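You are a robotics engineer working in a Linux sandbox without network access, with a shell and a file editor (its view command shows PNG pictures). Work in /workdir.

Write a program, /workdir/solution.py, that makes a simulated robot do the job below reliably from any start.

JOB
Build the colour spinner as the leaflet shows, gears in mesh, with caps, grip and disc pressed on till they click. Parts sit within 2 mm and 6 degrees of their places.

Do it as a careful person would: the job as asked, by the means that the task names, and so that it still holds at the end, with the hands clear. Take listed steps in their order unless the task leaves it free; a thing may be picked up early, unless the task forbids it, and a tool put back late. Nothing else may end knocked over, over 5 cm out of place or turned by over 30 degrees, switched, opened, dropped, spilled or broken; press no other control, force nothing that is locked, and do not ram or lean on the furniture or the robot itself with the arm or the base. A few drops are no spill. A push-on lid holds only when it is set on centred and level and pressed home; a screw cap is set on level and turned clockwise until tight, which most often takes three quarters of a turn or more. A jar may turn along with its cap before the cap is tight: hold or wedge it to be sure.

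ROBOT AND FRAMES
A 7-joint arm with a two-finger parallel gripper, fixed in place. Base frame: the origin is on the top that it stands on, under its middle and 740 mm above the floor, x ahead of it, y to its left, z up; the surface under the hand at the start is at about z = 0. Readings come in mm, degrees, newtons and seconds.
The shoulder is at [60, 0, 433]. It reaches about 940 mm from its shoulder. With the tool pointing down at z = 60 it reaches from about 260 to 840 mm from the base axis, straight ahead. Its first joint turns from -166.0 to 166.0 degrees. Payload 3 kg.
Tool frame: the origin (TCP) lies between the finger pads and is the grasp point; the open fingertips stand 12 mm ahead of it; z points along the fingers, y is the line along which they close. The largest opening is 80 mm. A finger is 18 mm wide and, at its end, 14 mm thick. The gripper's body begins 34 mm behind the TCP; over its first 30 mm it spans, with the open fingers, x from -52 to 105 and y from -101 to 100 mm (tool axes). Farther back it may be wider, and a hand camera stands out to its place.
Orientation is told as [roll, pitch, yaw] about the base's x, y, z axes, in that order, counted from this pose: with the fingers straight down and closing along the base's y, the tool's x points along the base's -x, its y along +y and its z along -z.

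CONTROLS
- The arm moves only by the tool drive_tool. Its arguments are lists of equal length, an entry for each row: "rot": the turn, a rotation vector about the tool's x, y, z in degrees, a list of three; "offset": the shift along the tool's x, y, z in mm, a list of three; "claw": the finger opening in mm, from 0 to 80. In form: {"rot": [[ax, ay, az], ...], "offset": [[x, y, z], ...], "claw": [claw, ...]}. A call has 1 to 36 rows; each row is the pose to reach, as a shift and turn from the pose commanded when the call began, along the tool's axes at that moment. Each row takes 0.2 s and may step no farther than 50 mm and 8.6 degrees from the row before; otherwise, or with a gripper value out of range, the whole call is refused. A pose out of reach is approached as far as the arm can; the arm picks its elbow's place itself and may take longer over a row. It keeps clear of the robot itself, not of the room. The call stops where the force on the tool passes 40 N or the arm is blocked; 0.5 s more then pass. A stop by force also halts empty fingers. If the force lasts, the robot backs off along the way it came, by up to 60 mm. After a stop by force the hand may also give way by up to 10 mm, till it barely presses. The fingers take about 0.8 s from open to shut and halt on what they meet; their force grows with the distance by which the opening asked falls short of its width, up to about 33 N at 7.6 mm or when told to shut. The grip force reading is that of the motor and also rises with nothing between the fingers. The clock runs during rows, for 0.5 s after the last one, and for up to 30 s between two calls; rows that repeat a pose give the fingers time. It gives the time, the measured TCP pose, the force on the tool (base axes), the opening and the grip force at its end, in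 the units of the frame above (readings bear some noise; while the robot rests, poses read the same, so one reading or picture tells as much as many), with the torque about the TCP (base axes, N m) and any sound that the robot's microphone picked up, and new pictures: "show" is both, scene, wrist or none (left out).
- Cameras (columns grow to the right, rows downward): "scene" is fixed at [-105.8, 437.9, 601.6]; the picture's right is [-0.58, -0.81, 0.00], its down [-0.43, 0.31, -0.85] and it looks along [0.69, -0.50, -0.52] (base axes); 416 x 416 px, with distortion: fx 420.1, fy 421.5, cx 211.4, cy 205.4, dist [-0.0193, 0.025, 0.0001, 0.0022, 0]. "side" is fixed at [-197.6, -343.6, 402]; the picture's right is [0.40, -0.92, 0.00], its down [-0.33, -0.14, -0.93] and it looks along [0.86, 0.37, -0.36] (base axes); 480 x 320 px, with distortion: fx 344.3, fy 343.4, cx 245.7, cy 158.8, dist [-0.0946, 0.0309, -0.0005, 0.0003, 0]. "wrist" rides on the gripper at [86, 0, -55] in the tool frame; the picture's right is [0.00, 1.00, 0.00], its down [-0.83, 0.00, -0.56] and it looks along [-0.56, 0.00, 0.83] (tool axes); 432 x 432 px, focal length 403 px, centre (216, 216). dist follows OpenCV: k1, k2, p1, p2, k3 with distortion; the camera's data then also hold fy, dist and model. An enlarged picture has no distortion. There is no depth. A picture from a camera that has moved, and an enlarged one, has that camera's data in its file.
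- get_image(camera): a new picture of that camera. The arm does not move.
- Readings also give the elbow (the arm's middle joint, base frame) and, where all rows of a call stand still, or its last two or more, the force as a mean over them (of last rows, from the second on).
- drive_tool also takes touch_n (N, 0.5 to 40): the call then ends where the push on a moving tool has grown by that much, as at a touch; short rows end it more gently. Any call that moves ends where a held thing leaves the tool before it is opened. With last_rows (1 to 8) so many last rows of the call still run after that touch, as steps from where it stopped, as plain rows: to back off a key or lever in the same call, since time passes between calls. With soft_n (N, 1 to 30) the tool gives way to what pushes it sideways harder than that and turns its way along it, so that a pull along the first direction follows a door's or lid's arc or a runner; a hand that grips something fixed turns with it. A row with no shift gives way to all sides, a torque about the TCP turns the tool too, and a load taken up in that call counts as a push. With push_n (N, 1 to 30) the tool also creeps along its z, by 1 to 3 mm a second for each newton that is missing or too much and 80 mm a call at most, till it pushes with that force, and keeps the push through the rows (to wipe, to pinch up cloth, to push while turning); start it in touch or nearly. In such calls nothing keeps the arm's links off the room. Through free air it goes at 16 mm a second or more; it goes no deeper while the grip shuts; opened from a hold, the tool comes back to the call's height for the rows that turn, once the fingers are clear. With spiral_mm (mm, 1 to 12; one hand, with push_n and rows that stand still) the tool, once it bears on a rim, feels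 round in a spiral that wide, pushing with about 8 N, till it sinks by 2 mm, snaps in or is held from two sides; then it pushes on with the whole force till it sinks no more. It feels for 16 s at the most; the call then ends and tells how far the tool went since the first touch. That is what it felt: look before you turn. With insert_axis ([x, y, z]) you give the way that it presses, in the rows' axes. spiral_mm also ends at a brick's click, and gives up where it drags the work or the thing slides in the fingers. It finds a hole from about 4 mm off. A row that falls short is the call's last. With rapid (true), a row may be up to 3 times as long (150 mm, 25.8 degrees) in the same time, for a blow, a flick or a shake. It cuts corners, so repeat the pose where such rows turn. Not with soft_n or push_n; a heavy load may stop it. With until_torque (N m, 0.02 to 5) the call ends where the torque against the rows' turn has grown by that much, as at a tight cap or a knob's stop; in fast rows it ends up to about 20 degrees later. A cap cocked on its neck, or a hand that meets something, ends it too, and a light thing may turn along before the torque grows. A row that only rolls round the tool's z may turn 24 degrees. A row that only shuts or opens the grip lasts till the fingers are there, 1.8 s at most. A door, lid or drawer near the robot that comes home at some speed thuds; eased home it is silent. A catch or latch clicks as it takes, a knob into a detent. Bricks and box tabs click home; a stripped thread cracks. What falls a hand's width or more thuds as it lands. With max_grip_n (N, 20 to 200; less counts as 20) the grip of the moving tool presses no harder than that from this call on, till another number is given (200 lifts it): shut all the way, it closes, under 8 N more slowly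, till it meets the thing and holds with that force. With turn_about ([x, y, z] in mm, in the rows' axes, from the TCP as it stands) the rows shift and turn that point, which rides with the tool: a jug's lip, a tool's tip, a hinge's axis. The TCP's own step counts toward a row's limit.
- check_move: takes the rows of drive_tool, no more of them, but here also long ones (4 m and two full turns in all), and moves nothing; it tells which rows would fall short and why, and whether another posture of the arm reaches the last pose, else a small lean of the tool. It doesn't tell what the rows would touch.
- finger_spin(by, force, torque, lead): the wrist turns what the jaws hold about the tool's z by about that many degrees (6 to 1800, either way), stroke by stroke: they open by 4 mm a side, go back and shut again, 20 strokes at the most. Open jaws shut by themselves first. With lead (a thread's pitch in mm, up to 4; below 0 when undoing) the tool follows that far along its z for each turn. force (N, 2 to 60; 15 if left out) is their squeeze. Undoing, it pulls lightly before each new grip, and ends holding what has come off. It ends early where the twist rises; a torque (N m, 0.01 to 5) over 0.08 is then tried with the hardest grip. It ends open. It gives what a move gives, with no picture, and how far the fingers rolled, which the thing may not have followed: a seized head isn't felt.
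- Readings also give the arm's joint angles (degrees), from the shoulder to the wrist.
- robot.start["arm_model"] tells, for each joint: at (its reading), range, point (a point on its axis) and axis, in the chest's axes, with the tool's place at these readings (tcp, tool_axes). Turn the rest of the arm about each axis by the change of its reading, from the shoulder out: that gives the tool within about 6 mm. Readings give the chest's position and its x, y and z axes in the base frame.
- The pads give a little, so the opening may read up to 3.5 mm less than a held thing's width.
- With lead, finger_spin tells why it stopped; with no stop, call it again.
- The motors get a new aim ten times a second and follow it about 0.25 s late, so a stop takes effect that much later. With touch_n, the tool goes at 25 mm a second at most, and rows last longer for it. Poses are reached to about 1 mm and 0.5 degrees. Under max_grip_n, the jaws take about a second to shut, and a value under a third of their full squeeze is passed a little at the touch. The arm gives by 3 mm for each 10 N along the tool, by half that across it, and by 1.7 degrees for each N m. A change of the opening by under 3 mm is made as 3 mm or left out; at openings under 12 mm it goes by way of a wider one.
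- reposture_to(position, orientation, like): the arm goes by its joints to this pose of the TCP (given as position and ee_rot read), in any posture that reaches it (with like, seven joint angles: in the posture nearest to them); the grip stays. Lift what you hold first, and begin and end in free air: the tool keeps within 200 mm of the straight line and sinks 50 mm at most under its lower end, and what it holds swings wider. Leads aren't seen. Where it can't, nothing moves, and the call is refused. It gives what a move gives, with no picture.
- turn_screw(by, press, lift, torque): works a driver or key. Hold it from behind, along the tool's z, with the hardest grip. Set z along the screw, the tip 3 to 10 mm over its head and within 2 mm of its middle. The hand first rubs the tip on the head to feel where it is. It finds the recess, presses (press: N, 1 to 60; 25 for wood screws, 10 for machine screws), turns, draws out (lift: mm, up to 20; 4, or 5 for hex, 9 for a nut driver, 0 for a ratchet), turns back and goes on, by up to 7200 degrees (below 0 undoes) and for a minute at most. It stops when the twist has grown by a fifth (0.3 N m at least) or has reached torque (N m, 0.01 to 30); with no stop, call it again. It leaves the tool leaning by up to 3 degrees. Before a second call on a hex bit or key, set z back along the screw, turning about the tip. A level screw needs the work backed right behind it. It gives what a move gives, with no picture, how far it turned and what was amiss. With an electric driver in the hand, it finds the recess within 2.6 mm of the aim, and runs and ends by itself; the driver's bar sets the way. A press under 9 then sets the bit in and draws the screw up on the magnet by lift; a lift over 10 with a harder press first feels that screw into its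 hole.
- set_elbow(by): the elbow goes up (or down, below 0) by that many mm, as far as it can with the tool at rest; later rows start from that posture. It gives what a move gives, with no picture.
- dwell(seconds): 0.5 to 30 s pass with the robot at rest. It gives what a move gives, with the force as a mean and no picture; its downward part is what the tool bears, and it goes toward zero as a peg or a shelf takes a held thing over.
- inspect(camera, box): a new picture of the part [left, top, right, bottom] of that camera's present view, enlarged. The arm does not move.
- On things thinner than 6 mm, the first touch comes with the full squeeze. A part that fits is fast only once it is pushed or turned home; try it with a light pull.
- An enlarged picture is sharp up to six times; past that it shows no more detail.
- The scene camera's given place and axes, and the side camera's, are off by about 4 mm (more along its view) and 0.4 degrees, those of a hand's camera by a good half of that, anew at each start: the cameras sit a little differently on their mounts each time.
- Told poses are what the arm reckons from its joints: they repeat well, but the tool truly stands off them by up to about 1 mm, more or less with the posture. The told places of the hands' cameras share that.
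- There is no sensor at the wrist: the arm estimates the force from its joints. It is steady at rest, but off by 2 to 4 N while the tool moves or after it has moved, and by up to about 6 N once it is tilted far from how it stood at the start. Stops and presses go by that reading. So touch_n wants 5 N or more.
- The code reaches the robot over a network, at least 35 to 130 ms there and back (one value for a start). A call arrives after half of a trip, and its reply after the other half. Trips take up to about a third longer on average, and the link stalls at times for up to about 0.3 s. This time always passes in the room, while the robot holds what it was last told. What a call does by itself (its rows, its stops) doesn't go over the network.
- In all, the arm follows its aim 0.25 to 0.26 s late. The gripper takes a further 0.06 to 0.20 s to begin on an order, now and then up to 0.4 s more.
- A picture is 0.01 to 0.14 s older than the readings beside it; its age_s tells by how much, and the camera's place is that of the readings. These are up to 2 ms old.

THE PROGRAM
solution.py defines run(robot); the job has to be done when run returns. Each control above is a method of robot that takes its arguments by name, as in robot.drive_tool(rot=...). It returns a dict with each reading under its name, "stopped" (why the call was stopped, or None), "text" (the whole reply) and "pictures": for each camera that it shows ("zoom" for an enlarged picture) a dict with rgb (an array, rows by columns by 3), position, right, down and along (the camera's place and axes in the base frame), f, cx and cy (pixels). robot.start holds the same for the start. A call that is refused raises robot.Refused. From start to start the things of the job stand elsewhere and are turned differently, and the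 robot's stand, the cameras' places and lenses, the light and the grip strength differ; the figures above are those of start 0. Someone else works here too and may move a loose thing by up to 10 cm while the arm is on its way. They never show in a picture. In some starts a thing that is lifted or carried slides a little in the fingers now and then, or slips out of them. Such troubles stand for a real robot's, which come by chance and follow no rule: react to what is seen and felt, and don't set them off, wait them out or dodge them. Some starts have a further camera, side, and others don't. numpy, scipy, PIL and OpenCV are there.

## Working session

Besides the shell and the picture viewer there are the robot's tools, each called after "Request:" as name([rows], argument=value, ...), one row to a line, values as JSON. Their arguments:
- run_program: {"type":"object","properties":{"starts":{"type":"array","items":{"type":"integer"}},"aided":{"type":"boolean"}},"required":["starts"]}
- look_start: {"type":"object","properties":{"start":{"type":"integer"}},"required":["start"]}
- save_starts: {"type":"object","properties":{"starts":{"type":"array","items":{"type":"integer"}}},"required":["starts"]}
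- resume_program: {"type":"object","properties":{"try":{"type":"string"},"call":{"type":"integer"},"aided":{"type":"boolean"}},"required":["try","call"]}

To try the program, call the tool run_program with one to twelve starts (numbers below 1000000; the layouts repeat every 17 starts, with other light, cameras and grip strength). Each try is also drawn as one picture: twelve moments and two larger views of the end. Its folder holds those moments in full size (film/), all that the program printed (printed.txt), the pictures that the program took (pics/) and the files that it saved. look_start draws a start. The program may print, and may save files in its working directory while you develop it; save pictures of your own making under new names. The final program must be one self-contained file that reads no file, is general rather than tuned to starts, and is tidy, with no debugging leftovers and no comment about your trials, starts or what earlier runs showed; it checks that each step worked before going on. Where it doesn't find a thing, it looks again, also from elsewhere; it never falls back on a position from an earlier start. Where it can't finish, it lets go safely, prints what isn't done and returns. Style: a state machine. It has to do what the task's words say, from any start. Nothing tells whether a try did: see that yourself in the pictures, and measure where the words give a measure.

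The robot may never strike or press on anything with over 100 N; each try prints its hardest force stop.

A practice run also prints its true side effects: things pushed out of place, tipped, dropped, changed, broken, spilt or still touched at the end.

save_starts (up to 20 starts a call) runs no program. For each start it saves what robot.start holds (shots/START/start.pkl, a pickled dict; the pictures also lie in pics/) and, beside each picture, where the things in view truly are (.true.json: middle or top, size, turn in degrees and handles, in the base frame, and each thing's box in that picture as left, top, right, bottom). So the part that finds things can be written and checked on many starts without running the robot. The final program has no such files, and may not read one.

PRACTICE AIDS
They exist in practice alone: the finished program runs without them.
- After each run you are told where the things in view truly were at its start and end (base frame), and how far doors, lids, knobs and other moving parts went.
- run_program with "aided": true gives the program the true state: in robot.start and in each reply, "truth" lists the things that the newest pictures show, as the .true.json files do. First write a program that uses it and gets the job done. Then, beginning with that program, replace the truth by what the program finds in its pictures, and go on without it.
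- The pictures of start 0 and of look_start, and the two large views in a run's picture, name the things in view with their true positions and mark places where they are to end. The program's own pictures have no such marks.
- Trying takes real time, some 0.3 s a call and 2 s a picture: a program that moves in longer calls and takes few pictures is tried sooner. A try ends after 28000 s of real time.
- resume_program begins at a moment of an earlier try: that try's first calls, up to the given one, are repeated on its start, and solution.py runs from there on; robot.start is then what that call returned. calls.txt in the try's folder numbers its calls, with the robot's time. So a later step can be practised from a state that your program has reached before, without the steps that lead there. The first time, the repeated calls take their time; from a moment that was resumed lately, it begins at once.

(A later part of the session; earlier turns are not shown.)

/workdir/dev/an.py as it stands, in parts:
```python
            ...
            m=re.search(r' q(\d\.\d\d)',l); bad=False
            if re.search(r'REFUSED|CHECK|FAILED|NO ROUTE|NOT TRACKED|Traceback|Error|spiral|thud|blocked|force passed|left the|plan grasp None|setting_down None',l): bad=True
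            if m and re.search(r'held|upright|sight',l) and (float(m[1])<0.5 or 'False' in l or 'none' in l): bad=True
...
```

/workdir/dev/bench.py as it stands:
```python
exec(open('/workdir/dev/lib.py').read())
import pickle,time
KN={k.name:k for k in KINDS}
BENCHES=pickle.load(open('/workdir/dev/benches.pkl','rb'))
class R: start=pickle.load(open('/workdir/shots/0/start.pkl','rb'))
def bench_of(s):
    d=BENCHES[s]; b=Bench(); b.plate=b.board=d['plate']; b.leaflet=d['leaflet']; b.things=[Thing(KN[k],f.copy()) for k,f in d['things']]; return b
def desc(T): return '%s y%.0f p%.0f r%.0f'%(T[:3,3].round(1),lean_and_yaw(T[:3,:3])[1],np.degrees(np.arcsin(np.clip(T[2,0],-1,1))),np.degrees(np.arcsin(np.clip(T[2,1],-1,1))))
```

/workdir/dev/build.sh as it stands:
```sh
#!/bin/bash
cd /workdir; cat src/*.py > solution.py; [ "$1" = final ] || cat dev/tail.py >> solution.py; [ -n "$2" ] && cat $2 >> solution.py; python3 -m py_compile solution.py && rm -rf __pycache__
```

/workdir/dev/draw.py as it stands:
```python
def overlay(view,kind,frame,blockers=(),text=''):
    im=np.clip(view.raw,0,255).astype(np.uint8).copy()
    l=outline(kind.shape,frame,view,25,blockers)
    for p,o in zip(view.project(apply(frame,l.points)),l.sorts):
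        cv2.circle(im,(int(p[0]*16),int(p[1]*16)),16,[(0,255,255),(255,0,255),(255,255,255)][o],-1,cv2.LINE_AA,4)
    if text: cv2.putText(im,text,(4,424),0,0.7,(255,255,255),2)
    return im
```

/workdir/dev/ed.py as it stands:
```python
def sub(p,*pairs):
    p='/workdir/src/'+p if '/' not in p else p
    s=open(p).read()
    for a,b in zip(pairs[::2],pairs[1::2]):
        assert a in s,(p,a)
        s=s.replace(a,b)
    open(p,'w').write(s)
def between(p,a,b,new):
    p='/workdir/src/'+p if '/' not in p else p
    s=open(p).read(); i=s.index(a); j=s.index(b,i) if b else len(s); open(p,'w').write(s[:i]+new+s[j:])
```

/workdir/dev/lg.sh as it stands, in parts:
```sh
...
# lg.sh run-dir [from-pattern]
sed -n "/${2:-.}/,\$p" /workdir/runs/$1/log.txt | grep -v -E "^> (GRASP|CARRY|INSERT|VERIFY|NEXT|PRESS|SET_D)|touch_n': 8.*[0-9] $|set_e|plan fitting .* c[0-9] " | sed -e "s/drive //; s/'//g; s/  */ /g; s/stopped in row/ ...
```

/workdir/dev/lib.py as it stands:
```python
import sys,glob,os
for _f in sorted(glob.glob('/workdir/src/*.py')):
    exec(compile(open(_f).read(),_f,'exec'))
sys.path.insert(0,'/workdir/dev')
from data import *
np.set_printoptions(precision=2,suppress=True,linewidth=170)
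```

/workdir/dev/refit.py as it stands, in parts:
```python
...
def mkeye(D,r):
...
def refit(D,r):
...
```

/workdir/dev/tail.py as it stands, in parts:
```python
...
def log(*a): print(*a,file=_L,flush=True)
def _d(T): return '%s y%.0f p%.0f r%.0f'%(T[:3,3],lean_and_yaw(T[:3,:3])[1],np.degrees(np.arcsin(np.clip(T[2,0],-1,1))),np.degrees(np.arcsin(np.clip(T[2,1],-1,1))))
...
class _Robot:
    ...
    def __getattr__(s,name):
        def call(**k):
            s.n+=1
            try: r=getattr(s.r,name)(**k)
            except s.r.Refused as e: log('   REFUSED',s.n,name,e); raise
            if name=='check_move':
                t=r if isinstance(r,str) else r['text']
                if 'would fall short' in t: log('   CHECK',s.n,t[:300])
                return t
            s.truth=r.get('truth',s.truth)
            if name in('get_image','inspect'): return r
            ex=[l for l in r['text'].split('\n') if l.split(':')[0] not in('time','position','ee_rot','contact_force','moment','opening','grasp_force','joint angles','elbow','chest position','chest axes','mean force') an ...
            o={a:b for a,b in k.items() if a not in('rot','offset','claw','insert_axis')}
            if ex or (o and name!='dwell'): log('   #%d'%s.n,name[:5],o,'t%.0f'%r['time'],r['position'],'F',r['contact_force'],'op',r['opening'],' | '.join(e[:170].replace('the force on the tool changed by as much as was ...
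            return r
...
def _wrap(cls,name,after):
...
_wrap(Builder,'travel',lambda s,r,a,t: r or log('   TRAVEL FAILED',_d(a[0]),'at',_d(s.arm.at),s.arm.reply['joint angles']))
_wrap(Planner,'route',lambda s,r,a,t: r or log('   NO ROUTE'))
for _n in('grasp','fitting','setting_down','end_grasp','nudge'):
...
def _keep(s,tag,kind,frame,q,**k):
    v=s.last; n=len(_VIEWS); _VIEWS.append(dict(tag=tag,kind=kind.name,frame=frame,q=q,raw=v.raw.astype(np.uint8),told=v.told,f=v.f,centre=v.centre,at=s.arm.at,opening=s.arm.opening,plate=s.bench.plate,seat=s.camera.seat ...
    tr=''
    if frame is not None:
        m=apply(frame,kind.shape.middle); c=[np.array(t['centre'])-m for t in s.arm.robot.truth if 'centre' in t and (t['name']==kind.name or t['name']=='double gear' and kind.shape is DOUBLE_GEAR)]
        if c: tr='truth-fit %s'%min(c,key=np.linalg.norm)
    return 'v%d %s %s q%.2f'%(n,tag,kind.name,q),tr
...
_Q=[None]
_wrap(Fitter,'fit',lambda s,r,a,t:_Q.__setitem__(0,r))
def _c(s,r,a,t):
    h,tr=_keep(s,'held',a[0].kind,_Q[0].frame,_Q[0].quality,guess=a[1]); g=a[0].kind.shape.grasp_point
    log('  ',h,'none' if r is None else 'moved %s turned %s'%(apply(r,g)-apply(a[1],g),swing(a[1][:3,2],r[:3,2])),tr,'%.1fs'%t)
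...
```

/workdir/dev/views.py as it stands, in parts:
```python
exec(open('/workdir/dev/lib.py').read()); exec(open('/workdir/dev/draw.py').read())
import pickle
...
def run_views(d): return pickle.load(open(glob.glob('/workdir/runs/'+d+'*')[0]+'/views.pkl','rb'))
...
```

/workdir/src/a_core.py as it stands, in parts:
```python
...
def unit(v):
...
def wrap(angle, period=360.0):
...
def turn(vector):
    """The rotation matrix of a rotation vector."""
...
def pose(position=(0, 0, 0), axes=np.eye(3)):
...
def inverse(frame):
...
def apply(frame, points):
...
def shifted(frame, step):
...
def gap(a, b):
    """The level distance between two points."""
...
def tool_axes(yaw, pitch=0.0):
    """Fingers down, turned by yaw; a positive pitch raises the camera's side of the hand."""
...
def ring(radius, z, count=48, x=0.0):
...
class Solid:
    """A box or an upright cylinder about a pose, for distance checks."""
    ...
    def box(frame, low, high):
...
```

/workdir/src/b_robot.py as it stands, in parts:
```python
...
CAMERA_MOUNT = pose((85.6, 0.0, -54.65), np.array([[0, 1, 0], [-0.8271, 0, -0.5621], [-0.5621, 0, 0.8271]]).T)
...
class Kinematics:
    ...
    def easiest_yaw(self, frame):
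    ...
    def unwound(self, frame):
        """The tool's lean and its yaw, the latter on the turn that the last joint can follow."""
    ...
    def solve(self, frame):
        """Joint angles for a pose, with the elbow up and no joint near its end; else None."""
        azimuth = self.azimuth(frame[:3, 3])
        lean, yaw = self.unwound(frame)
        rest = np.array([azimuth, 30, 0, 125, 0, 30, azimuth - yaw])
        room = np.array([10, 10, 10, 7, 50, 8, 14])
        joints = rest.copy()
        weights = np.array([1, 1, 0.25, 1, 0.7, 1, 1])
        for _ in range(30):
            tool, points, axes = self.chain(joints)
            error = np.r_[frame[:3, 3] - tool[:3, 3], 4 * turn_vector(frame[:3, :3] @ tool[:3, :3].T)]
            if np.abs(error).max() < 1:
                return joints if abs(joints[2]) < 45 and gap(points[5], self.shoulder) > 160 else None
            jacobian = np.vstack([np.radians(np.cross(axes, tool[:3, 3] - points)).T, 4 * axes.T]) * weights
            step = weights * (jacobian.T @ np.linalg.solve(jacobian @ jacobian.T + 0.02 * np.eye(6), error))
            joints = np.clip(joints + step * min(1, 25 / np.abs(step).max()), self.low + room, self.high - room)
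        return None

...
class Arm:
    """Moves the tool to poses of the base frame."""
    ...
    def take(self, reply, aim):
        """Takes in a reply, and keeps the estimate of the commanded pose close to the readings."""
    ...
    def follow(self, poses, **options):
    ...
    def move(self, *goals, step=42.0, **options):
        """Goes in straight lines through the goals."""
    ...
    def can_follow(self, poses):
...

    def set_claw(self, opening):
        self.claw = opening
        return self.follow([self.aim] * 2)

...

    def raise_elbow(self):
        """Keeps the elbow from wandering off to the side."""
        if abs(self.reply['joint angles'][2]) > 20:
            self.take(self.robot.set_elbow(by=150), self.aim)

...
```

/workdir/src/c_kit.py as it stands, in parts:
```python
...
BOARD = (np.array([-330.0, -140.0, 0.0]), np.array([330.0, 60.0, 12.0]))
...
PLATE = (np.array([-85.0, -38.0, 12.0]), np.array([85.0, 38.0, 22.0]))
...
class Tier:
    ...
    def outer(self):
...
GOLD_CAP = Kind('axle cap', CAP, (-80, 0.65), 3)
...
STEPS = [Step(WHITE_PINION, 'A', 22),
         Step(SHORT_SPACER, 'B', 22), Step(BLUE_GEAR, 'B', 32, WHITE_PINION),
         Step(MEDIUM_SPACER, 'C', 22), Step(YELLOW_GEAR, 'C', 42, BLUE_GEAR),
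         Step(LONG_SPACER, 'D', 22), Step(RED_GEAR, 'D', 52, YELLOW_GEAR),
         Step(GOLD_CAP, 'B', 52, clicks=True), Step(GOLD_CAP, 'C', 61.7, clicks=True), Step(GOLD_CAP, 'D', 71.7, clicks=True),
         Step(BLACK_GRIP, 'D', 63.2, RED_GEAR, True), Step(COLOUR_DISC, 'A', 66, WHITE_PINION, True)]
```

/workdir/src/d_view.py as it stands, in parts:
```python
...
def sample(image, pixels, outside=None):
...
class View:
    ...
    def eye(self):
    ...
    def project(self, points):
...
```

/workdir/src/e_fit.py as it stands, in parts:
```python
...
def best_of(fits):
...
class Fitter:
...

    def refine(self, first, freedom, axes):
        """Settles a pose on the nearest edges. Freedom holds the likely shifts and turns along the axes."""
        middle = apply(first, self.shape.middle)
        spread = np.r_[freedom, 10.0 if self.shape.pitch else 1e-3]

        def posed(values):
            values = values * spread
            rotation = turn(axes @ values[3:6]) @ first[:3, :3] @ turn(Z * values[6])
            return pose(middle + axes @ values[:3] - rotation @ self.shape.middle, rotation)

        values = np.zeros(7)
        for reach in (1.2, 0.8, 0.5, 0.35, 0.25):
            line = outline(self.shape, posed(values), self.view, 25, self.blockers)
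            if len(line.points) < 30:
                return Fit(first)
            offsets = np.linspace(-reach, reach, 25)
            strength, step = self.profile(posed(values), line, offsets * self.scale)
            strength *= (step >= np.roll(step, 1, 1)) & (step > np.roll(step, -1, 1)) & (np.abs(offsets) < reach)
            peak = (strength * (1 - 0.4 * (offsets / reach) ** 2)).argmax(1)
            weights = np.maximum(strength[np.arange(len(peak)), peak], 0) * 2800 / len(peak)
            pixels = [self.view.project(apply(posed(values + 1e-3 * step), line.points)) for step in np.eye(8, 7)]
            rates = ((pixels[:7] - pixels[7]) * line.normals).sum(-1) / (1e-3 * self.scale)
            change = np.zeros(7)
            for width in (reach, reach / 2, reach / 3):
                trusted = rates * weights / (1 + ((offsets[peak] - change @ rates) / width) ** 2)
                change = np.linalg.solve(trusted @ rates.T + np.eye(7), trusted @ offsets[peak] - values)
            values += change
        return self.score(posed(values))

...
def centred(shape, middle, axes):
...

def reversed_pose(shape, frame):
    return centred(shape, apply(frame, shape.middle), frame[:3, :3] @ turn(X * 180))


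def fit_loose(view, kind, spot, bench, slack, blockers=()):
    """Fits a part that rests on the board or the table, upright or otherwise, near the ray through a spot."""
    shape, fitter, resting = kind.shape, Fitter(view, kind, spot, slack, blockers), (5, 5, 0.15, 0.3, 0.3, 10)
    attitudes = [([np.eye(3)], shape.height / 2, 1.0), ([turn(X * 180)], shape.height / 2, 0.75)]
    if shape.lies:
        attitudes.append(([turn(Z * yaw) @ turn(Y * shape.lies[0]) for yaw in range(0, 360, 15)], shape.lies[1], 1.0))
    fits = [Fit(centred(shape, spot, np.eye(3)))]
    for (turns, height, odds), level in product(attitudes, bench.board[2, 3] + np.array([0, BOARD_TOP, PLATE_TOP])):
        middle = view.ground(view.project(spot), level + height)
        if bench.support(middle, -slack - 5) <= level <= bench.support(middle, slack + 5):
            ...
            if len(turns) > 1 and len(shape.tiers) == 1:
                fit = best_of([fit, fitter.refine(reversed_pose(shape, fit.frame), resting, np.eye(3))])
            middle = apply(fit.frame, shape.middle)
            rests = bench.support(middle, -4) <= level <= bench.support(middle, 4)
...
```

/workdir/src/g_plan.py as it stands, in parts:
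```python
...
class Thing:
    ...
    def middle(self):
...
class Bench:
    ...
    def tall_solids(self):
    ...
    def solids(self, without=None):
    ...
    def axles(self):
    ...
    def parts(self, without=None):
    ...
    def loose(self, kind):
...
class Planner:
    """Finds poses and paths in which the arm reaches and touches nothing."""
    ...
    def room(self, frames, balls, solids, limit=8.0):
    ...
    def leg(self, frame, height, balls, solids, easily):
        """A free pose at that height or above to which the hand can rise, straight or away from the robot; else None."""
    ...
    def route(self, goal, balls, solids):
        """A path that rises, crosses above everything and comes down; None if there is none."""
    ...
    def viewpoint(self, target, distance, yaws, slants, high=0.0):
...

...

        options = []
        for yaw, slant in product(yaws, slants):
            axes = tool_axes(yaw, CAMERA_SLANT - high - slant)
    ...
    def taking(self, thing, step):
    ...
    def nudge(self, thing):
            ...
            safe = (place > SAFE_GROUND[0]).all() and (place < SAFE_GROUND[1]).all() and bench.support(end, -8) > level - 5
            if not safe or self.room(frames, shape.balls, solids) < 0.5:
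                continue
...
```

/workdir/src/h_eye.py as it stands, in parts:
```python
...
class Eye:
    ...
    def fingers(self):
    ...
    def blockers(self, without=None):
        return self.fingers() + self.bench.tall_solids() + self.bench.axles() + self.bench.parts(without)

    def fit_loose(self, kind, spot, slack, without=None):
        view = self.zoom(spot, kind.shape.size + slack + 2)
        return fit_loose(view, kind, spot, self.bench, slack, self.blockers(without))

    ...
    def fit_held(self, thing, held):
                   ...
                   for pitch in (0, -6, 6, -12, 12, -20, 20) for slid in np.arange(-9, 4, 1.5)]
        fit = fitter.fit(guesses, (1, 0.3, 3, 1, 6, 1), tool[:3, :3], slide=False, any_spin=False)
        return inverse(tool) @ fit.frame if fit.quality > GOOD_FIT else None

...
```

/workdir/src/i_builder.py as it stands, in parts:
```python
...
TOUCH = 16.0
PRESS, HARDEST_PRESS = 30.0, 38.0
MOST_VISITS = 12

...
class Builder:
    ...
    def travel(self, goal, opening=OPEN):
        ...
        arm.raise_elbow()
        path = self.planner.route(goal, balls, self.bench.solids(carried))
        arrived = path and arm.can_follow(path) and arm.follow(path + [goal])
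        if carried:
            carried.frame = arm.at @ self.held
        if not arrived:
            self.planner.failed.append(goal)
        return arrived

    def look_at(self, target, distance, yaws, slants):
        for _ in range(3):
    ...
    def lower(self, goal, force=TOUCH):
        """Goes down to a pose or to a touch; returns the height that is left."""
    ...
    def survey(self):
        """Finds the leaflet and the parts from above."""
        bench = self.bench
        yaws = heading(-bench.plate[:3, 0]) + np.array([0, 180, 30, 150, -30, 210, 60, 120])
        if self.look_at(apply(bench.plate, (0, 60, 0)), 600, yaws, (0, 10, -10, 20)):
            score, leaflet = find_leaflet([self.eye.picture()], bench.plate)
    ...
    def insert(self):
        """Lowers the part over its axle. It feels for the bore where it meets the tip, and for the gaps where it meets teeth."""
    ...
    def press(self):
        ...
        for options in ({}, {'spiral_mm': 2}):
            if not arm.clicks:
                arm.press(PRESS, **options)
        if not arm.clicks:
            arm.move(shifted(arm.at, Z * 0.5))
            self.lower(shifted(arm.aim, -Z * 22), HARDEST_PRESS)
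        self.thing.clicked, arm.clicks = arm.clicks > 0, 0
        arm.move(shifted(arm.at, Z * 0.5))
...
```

```bash
cd /workdir; f() { sed -e "s/drive //; s/'//g; s/  */ /g; s/truth-fit//; s/stopped in //" | grep -v -E "touch_n: 8.*[0-9] $|set_e|^>|fitting None" | cut -c1-${1:-150}; }; echo == 11; sed -n '/crank grip on/,/colour disc on/p' runs/016_start11/log.txt | f 190 | tail -12; echo == 14;  sed -n '/colour disc on/,$p' runs/016_start14/log.txt | f 170 | tail -12; grep -n "40 N\|passed" runs/016_start14/log.txt | cut -c1-200; echo == 4; sed -n '/axle cap on axle D/,$p' runs/016_start4/log.txt | f | tail -16
```

```text
== 11
 #436 {touch_n: 16.0} t552 [292.5, -306.9, 91.1] F [-4.5, -1.1, 1.1] op 14.0 row 5: touch
 #437 {push_n: 30.0} t554 [292.6, -307.1, 85.4] F [-5.8, 4.0, 28.6] op 14.2 
 #438 {push_n: 30.0, spiral_mm: 2} t571 [291.9, -307.7, 85.4] F [-2.7, -0.1, 8.7] op 14.2 the tool went since the first touch: [-0.7, -0.4, -0.3]
 #440 {touch_n: 38.0} t573 [290.6, -307.2, 76.4] F [-3.1, 0.4, 2.1] op 14.2 heard: snap | stops so far: 1, the hardest at 40 N | row 5: the force on the tool passed its limit at 40 N (the re
 #441 {} t574 [290.6, -307.2, 76.7] F [-2.3, 0.6, -2.0] op 14.2 stops so far: 1, the hardest at 40 N
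 #442 {} t575 [290.6, -307.2, 76.7] F [-2.9, 1.2, -0.1] op 22.2 stops so far: 1, the hardest at 40 N
 #443 {} t576 [290.5, -307.0, 91.0] F [-3.0, -0.4, -0.4] op 22.2 stops so far: 1, the hardest at 40 N
 #444 {} t577 [290.7, -307.1, 131.9] F [-3.9, -0.2, 0.1] op 22.2 stops so far: 1, the hardest at 40 N
 #446 {} t580 [366.4, -310.9, 142.1] F [-5.7, -0.8, 0.8] op 79.8 stops so far: 1, the hardest at 40 N
 #447 dwell {seconds: 0.5} t582 [366.3, -310.9, 142.1] F [-5.6, -0.7, 0.7] op 79.8 stops so far: 1, the hardest at 40 N
 plate moved 0.11 -0.54 -0.07deg
 v69 upright crank grip q0.84 [68.8 -0.3 64.3] tilt0.5 spin100.5  [-1.9 -2.3 -1.6] 0.3s
== 14
 #473 {push_n: 10, spiral_mm: 4} t632 [339.8, -430.7, 82.1] F [0.4, -0.9, -0.1] op 51.2 the tool went since the first touch: [-3.9, 0.6, -4.8] | stops so far: 1, the hard
 #474 {touch_n: 16.0} t633 [339.8, -431.0, 82.0] F [-0.3, 0.0, 3.8] op 51.2 stops so far: 1, the hardest at 40 N
 #475 {push_n: 30.0} t635 [340.1, -431.5, 80.0] F [-5.0, 6.8, 29.2] op 50.9 heard: snap | stops so far: 1, the hardest at 40 N
 #476 {} t636 [340.1, -431.5, 80.0] F [-5.0, 6.7, 29.1] op 50.9 stops so far: 1, the hardest at 40 N
 #477 {} t639 [339.9, -431.3, 80.1] F [0.5, 0.0, -1.4] op 60.2 stops so far: 1, the hardest at 40 N
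 #478 {} t640 [339.3, -430.4, 81.5] F [-0.5, -0.4, -1.4] op 60.2 stops so far: 1, the hardest at 40 N
 #479 {} t641 [339.2, -429.9, 122.5] F [-0.6, 1.5, 0.0] op 60.2 stops so far: 1, the hardest at 40 N
 #482 {} t643 [331.6, -348.2, 142.7] F [-0.7, 0.2, 0.4] op 80.0 stops so far: 1, the hardest at 40 N
 #483 dwell {seconds: 0.5} t644 [331.6, -348.4, 142.6] F [-0.7, 0.2, 0.4] op 80.0 stops so far: 1, the hardest at 40 N
 plate moved 0.48 2.23 -0.74deg
 v70 upright colour disc q0.77 [-51.8 -0.3 66.6] tilt0.2 spin-133.1  [ 0.2 2.3 -1. ] 0.2s
 #488 {} t647 [331.0, -347.9, 200.7] F [0.2, 0.7, -1.4] op 80.0 stops so far: 1, the hardest at 40 N
295:   #440 drive {'push_n': 30.0} t582 [257.5, -345.0, 77.5] F [-1.3, 2.9, 6.8] op 14.1 heard: snap | stops so far: 1, the hardest at 40 N | stopped in row 10: the force on the tool passed its limit 
296:   #441 drive {} t583 [257.6, -345.0, 77.6] F [-0.9, 2.5, 4.8] op 14.1 stops so far: 1, the hardest at 40 N
297:   #442 drive {} t584 [257.6, -345.0, 77.5] F [-0.3, 2.0, 1.1] op 22.1 stops so far: 1, the hardest at 40 N
298:   #443 drive {} t585 [260.3, -347.4, 90.5] F [-0.9, 1.5, -0.4] op 22.1 stops so far: 1, the hardest at 40 N
299:   #444 drive {} t586 [268.0, -354.3, 129.9] F [-2.0, 0.0, 0.0] op 22.1 stops so far: 1, the hardest at 40 N
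301:   #445 set_e {'by': 150} t587 [268.9, -354.2, 130.8] F [-1.6, 1.0, 1.1] op 22.1 out of reach, approached as far as the arm can: row 1 | stops so far: 1, the hardest at 40 N
302:   #447 drive {} t593 [307.6, -351.2, 137.4] F [-1.1, 1.2, 1.1] op 79.7 stops so far: 1, the hardest at 40 N
303:   #448 drive {} t597 [331.1, -347.2, 141.9] F [-0.5, 0.6, 0.9] op 79.7 stops so far: 1, the hardest at 40 N
304:   #449 dwell {'seconds': 0.5} t598 [331.0, -347.2, 141.9] F [-0.5, 0.5, 0.8] op 79.7 stops so far: 1, the hardest at 40 N
310:   #452 set_e {'by': 150} t600 [331.0, -347.3, 142.0] F [-0.1, 0.3, 0.1] op 79.7 out of reach, approached as far as the arm can: row 1 | stops so far: 1, the hardest at 40 N
311:   #454 drive {} t602 [453.0, -401.3, 81.3] F [0.3, 2.2, 0.6] op 65.9 stops so far: 1, the hardest at 40 N
312:   #455 dwell {'seconds': 0.5} t604 [453.0, -401.3, 81.4] F [0.3, 2.2, 0.6] op 65.9 stops so far: 1, the hardest at 40 N
316:   #457 drive {} t606 [454.3, -403.0, 82.6] F [-0.5, 2.2, -0.4] op 65.9 stops so far: 1, the hardest at 40 N
317:   #458 drive {'touch_n': 8} t609 [454.5, -402.4, 27.6] F [-0.6, 0.3, -0.2] op 65.9 stops so far: 1, the hardest at 40 N
318:   #459 drive {} t610 [454.0, -402.8, 27.6] F [0.1, 0.6, -0.1] op 51.2 stops so far: 1, the hardest at 40 N
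319:   #460 drive {} t611 [454.1, -402.7, 35.3] F [-0.4, 0.0, -1.9] op 51.2 stops so far: 1, the hardest at 40 N
320:   #461 drive {} t613 [453.2, -402.7, 90.5] F [-1.0, -0.3, -0.8] op 51.2 stops so far: 1, the hardest at 40 N
323:   #462 set_e {'by': 150} t614 [453.6, -402.4, 90.2] F [-1.6, 0.4, 0.5] op 51.2 out of reach, approached as far as the arm can: row 1 | stops so far: 1, the hardest at 40 N
324:   #464 drive {} t615 [338.9, -436.4, 136.7] F [-0.8, 0.2, 0.0] op 51.2 stops so far: 1, the hardest at 40 N
325:   #465 dwell {'seconds': 0.5} t616 [339.1, -436.3, 136.5] F [-0.8, 0.1, 0.0] op 51.2 stops so far: 1, the hardest at 40 N
331:   #468 drive {} t618 [343.1, -429.9, 115.8] F [-0.7, -0.6, 0.5] op 51.2 stops so far: 1, the hardest at 40 N
332:   #469 drive {} t620 [342.8, -429.9, 97.8] F [-0.8, -0.2, -0.4] op 51.2 stops so far: 1, the hardest at 40 N
333:   #470 drive {} t621 [343.6, -430.1, 90.4] F [-0.4, -0.2, -1.4] op 51.2 stops so far: 1, the hardest at 40 N
334:   #471 drive {'touch_n': 16.0} t622 [343.7, -430.9, 87.3] F [-0.3, 0.3, 0.0] op 51.2 stops so far: 1, the hardest at 40 N | stopped in row 4: touch
335:   #472 drive {'touch_n': 16.0} t623 [343.6, -431.2, 86.8] F [0.6, 0.5, -0.7] op 51.2 stops so far: 1, the hardest at 40 N | stopped in row 3: touch
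336:   #473 drive {'push_n': 10, 'spiral_mm': 4} t632 [339.8, -430.7, 82.1] F [0.4, -0.9, -0.1] op 51.2 the tool went since the first touch: [-3.9, 0.6, -4.8] | stops so far: 1, the hardest at 40 N | 
337:   #474 drive {'touch_n': 16.0} t633 [339.8, -431.0, 82.0] F [-0.3, 0.0, 3.8] op 51.2 stops so far: 1, the hardest at 40 N
339:   #475 drive {'push_n': 30.0} t635 [340.1, -431.5, 80.0] F [-5.0, 6.8, 29.2] op 50.9 heard: snap | stops so far: 1, the hardest at 40 N
340:   #476 drive {} t636 [340.1, -431.5, 80.0] F [-5.0, 6.7, 29.1] op 50.9 stops so far: 1, the hardest at 40 N
341:   #477 drive {} t639 [339.9, -431.3, 80.1] F [0.5, 0.0, -1.4] op 60.2 stops so far: 1, the hardest at 40 N
342:   #478 drive {} t640 [339.3, -430.4, 81.5] F [-0.5, -0.4, -1.4] op 60.2 stops so far: 1, the hardest at 40 N
343:   #479 drive {} t641 [339.2, -429.9, 122.5] F [-0.6, 1.5, 0.0] op 60.2 stops so far: 1, the hardest at 40 N
345:   #480 set_e {'by': 150} t642 [339.3, -429.8, 122.2] F [0.0, 1.1, 0.1] op 60.2 out of reach, approached as far as the arm can: row 1 | stops so far: 1, the hardest at 40 N
346:   #482 drive {} t643 [331.6, -348.2, 142.7] F [-0.7, 0.2, 0.4] op 80.0 stops so far: 1, the hardest at 40 N
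347:   #483 dwell {'seconds': 0.5} t644 [331.6, -348.4, 142.6] F [-0.7, 0.2, 0.4] op 80.0 stops so far: 1, the hardest at 40 N
352:   #486 set_e {'by': 150} t646 [331.6, -348.4, 142.6] F [-0.7, 0.2, 0.4] op 80.0 out of reach, approached as far as the arm can: row 1 | stops so far: 1, the hardest at 40 N
353:   #488 drive {} t647 [331.0, -347.9, 200.7] F [0.2, 0.7, -1.4] op 80.0 stops so far: 1, the hardest at 40 N
== 4
 plan end_grasp None 0.1s
 plan nudge [ 75.9 227.8 17.1] y90 p40 r0 c142 2.2s
 plan grasp None 1.8s
 plan end_grasp None 0.1s
 plan nudge [102.2 254.8 17.1] y90 p40 r0 c115 2.4s
 v60 loose axle cap q0.71 [ 221.5 -146.7 7. ] tilt90.1 spin2.4  [-1.1 0.5 -1. ] 0.4s
 plan grasp None 2.6s
 plan end_grasp None 0.1s
 plan nudge None 3.2s
 plan grasp None 2.6s
 plan end_grasp None 0.1s
 plan nudge None 3.2s
 v61 loose axle cap q0.59 [ 227.4 -152.9 7. ] tilt89.9 spin90.3  [-1.3 0.1 -1. ] 0.5s
 plan grasp None 1.5s
 plan end_grasp None 0.1s
 plan nudge None 3.3s
```

```bash
cd /workdir; sed -i 's/"ex=\[l for/XX/' dev/tail.py; python3 - <<'EOF'
import sys; sys.path.insert(0,'/workdir/dev')
from ed import *
sub('/workdir/dev/tail.py',"'mean force')","'mean force','stops so far')")
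EOF
grep -E "loose axle cap" runs/016_start4/log.txt | cut -c1-110 | tail -4; python3 dev/views.py 016_start4:59,60,61 016_start10:13,15 016_start14:59,60,69 016_start11:68 016_start14:68
```

```text
   v55 loose axle cap q0.81 [-256.2 -111.4   11.9] tilt0.1 spin135.4 truth-fit [ 0.1  0.2 -0.2] 0.3s
   v59 loose axle cap q0.77 [ 256.8 -143.2    7. ] tilt90.0 spin-89.9 truth-fit [-0.4 -0.2 -1. ] 0.5s
   v60 loose axle cap q0.71 [ 221.5 -146.7    7. ] tilt90.1 spin2.4 truth-fit [-1.1  0.5 -1. ] 0.4s
   v61 loose axle cap q0.59 [ 227.4 -152.9    7. ] tilt89.9 spin90.3 truth-fit [-1.3  0.1 -1. ] 0.5s
```

View /workdir/pics/g.png

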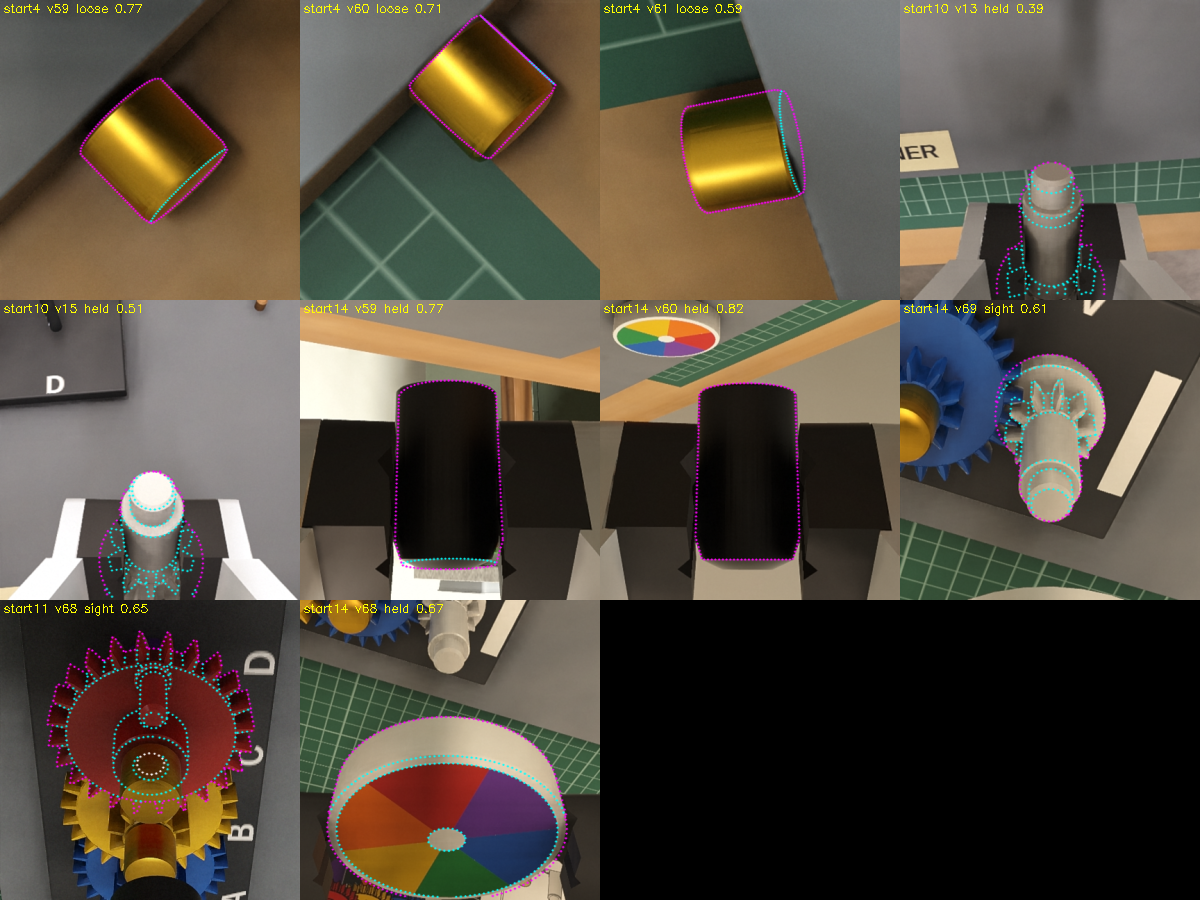

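```bash
cd /workdir; cat > /tmp/e.py <<'EOF'
import sys; sys.path.insert(0,'dev')
from ed import *
sub('b_robot.py',"return joints if abs(joints[2]) < 45 and gap(points[5], self.shoulder) > 160 else None",
"easy = abs(joints[2]) < 45 and abs(joints[5]) > 9 and gap(points[5], self.shoulder) > 160\n                return joints if easy else None",
"with the elbow up and no joint near its end; else None.","with the elbow up, the wrist bent and no joint near its end; else None.",
"    def set_claw(self",'''    def is_twisted(self):
        """Whether the arm's posture is far from the plain one for its pose."""
        joints = self.kinematics.solve(self.at)
        return joints is None or np.abs(joints - self.reply['joint angles']).max() > 25

    def untwist(self):
        """Rises high and takes the plain posture there, with the fingers down."""
        self.move(shifted(self.aim, Z * max(0, 330 - self.aim[2, 3])))
        position, shoulder = self.at[:3, 3], self.kinematics.shoulder
        position = (shoulder + (position - shoulder) * np.clip(gap(position, shoulder), 380, 600) / gap(position, shoulder))
        frame = pose((*position[:2], 350))
        easiest = self.kinematics.easiest_yaw(frame)
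        yaw = np.clip(self.kinematics.unwound(self.at)[1], easiest - 120, easiest + 120)
        frame[:3, :3] = tool_axes(yaw)
        joints = self.kinematics.solve(frame)
        like = {} if joints is None else {'like': joints.tolist()}
        self.take(self.robot.reposture_to(position=frame[:3, 3].tolist(), orientation=[0, 0, wrap(yaw)], **like), frame)

    def set_claw(self''',
"    def raise_elbow(self):",'''    def ease(self):
        """Takes most of a downward push off, by the way that the arm has given."""
        self.move(shifted(self.aim, Z * 0.3 * max(self.reply['contact_force'][2], 0)), step=5)

    def raise_elbow(self):''')
sub('i_builder.py',"""        path = self.planner.route(goal, balls, self.bench.solids(carried))
        arrived = path and arm.can_follow(path) and arm.follow(path + [goal])
""","""        path = self.planner.route(goal, balls, self.bench.solids(carried))
        feasible = path and arm.can_follow(path)
        if path and not feasible and arm.is_twisted():
            self.rise(balls, carried)
            arm.untwist()
            path = self.planner.route(goal, balls, self.bench.solids(carried))
            feasible = path and arm.can_follow(path)
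        arrived = feasible and arm.follow(path + [goal])
""","    def look_at(self",'''    def rise(self, balls, carried):
        """Comes out from under the stand and away from the leaflet."""
        top = self.planner.leg(self.arm.aim, 200, balls, self.bench.solids(carried), False)
        if top is not None:
            self.arm.move(top)

    def look_at(self''',"""        if not arm.clicks:
            arm.move(shifted(arm.at, Z * 0.5))
            self.lower(shifted(arm.aim, -Z * 22), HARDEST_PRESS)
        self.thing.clicked, arm.clicks = arm.clicks > 0, 0
        arm.move(shifted(arm.at, Z * 0.5))
""","""                arm.ease()
            if not arm.clicks:
                self.lower(shifted(arm.aim, -Z * 25), HARDEST_PRESS)
                arm.ease()
        self.thing.clicked, arm.clicks = arm.clicks > 0, 0
""","PRESS, HARDEST_PRESS = 30.0, 38.0","PRESS, HARDEST_PRESS = 30.0, 40.0")
sub('h_eye.py',"return self.fingers() + self.bench.tall_solids() + self.bench.axles() + self.bench.parts(without)",
"""bench = self.bench
        slabs = [Solid.box(frame, low + 0.7, high - 0.7) for frame, (low, high) in ((bench.board, BOARD), (bench.plate, PLATE))]
        return self.fingers() + bench.tall_solids() + slabs + bench.axles() + bench.parts(without)""",
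"""        fit = fitter.fit(guesses, (1, 0.3, 3, 1, 6, 1), tool[:3, :3], slide=False, any_spin=False)
""","""        unmoved, moved = (fitter.fit(poses, (1, 0.3, 3, 1, 6, 1), tool[:3, :3], slide=False, any_spin=False)
                          for poses in ([frame], guesses))
        fit = moved if moved.merit > 1.06 * unmoved.merit else unmoved
""")
sub('e_fit.py','''def reversed_pose(shape, frame):
    return centred(shape, apply(frame, shape.middle), frame[:3, :3] @ turn(X * 180))


''','',"""                fit = best_of([fit, fitter.refine(reversed_pose(shape, fit.frame), resting, np.eye(3))])
""","""                others = [centred(shape, apply(fit.frame, shape.middle), turn(Z * yaw) @ fit.frame[:3, :3]) for yaw in (90, 180, 270)]
                fit = best_of([fit] + [fitter.refine(other, resting, np.eye(3)) for other in others])
""")
sub('g_plan.py',"""        options = []
        for way in ring(1, 0, 24):""","""        options, least_room = [], min(0.5, self.room([shifted(thing.frame, 2 * Z)], shape.balls, solids) - 0.5)
        for way in ring(1, 0, 24):""","self.room(frames, shape.balls, solids) < 0.5:","self.room(frames, shape.balls, solids) < least_room:")
sub('dev/tail.py',"_wrap(Planner,'route'","_wrap(Arm,'untwist',lambda s,r,a,t: log('   UNTWIST',_d(s.at),s.reply['joint angles']))\n_wrap(Planner,'route'",
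"_wrap(Fitter,'fit',lambda s,r,a,t:_Q.__setitem__(0,r))","_wrap(Fitter,'fit',lambda s,r,a,t:_Q.__setitem__(0,r))",
"h,tr=_keep(s,'held',a[0].kind,_Q[0].frame,","h,tr=_keep(s,'held',a[0].kind,_Q[0].frame if r is None else s.last.told@inverse(CAMERA_MOUNT)@r,")
sub('dev/an.py',"REFUSED|","REFUSED|UNTWIST|hardest|passed its|")
EOF
python3 /tmp/e.py; python3 dev/refit.py 016_start4:59,60,61 016_start14:59,60; cat > /tmp/t.py <<'EOF'
exec(open('dev/refit.py').read().split("if __name__")[0]); exec(open('dev/bench.py').read().split('\n',1)[1])
D=run_views('016_start4'); r=D['views'][60]; e,v=mkeye(D,r); b=e.bench
v,f=refit(D,r); th=min(b.loose(GOLD_CAP),key=lambda t:t.middle[0]); th.frame=f.frame
arm=Arm(R); pl=Planner(arm,b); st=STEPS[9]
for n in range(3):
    t=time.time(); p=pl.taking(th,st); print(th.middle,p and (desc(p.tool),round(p.cost),p.stroke),'%.1fs'%(time.time()-t))
    if not p or p.stroke is None: break
    th.frame=shifted(th.frame,p.stroke*0.8)
EOF
python3 /tmp/t.py
```

```text
start4 v59 0.77>0.77 [101.35 231.15   8.02] [-0.71  0.71  0.  ]
start4 v60 0.71>0.70 [124.08 249.52   8.  ] [-0.68 -0.73  0.  ]
start4 v61 0.59>0.71 [124.27 249.8    8.01] [ 0.73 -0.68  0.  ]
start14 v59 0.77>0.77 [ 183.89 -220.28   69.  ] [-0.03 -0.1   0.99]
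start14 v60 0.82>0.82 [ 240.96 -342.46  132.94] [ 0.11 -0.02  0.99]Traceback (most recent call last):
  File "/tmp/t.py", line 1, in <module>
    exec(open('dev/refit.py').read().split("if __name__")[0]); exec(open('dev/bench.py').read().split('\n',1)[1])
    ~~~~^^^^^^^^^^^^^^^^^^^^^^^^^^^^^^^^^^^^^^^^^^^^^^^^^^^^^
  File "<string>", line 1
    exec(open('/workdir/dev/views.py').read().split("
                                                    ^
SyntaxError: unterminated string literal (detected at line 1)
```

```bash
cd /workdir; cat > /tmp/e.py <<'EOF'
import sys; sys.path.insert(0,'dev')
from ed import *
sub('e_fit.py','''    def refine(self, first''','''    def grain(self, frame):
        """How well the shading on the wall of a lying part runs along its axis, from -1 to 1."""
        axis, middle = frame[:3, 2], apply(frame, self.shape.middle)
        side = unit(np.cross(axis, self.view.eye - middle))
        wall = ring(self.shape.radius, 0, 36)[4:15, :2] @ np.array([side, np.cross(side, axis)])
        pixels = self.view.project(middle + wall[:, None] + np.outer(np.linspace(-0.3, 0.3, 7) * self.shape.height, axis))
        cos, sin = unit(self.view.project(middle + axis) - self.view.project(middle))
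        across, down = [sample(layer, pixels, 0)[..., :3] for layer in self.slopes]
        lengthwise, crosswise = np.abs(across * cos + down * sin).mean(), np.abs(down * cos - across * sin).mean()
        return float((crosswise - lengthwise) / (crosswise + lengthwise + 0.02))

    def refine(self, first''',
"""                fit = best_of([fit] + [fitter.refine(other, resting, np.eye(3)) for other in others])
""","""                fit = max([fit] + [fitter.refine(other, resting, np.eye(3)) for other in others],
                          key=lambda fit: fit.merit * (1 + 0.2 * fitter.grain(fit.frame) + 0.04 * fit.frame[:3, 2] @ last_axis))
""","def fit_loose(view, kind, spot, bench, slack, blockers=()):","def fit_loose(view, kind, spot, bench, slack, blockers=(), last_axis=Z):")
sub('h_eye.py',"""    def fit_loose(self, kind, spot, slack, without=None):""","""    def fit_loose(self, kind, spot, slack, known=None):""",
"self.bench, slack, self.blockers(without))","self.bench, slack, self.blockers(known), known.frame[:3, 2] if known else Z)")
EOF
python3 /tmp/e.py; sed -i 's/^exec(open(.\/workdir\/dev\/views.py.).read().split.*/exec(open("\/workdir\/dev\/views.py").read().rsplit("\\nif __n"+"ame__",1)[0])/' dev/refit.py; python3 dev/refit.py 016_start4:59,60,61 015_start5:57,60,64; cat > /tmp/t.py <<'EOF'
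exec(open('dev/refit.py').read().rsplit("\nif __name",1)[0]); exec(open('dev/bench.py').read().split('\n',1)[1])
D=run_views('016_start4'); r=D['views'][60]; e,v=mkeye(D,r); b=e.bench
v,f=refit(D,r); th=min(b.loose(GOLD_CAP),key=lambda t:t.middle[0]); th.frame=f.frame
arm=Arm(R); pl=Planner(arm,b); st=STEPS[9]
for n in range(3):
    t=time.time(); p=pl.taking(th,st); print(th.middle,p and (desc(p.tool),round(p.cost),p.stroke),'%.1fs'%(time.time()-t))
    if not p or p.stroke is None: break
    th.frame=shifted(th.frame,p.stroke*0.8)
EOF
python3 /tmp/t.py
```

```text
start4 v59 0.77>0.77 [101.35 231.15   8.02] [-0.71  0.71  0.  ]
start4 v60 0.71>0.71 [124.23 250.05   8.06] [-0.71  0.71  0.  ]
start4 v61 0.59>0.71 [124.27 249.8    8.01] [ 0.73 -0.68  0.  ]
start5 v57 0.82>0.82 [387.58  -7.28  20.62] [ 0.08 -1.   -0.  ]
start5 v60 0.82>0.82 [355.7    1.72  20.67] [ 0.07 -1.    0.  ]
start5 v64 0.85>0.85 [395.65  49.13  20.69] [-0.07  1.    0.  ]
[124.23 250.05   8.06] ('[ 98.8 246.7  17.2] y90 p40 r0', 131, array([26.87, 26.87,  0.  ])) 4.4s
[145.73 271.55   8.06] ('[122.8 267.5  17.2] y60 p40 r0', 106, array([26.87, 26.87,  0.  ])) 5.6s
[167.23 293.04   8.06] ('[161.2 299.1  15.9] y135 p40 r-0', 124, None) 0.8s
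```

```bash
cd /workdir; sed -i 's/^MOST_VISITS = 12/MOST_VISITS = 20/' src/i_builder.py; dev/build.sh
```

```text
(no output)
```

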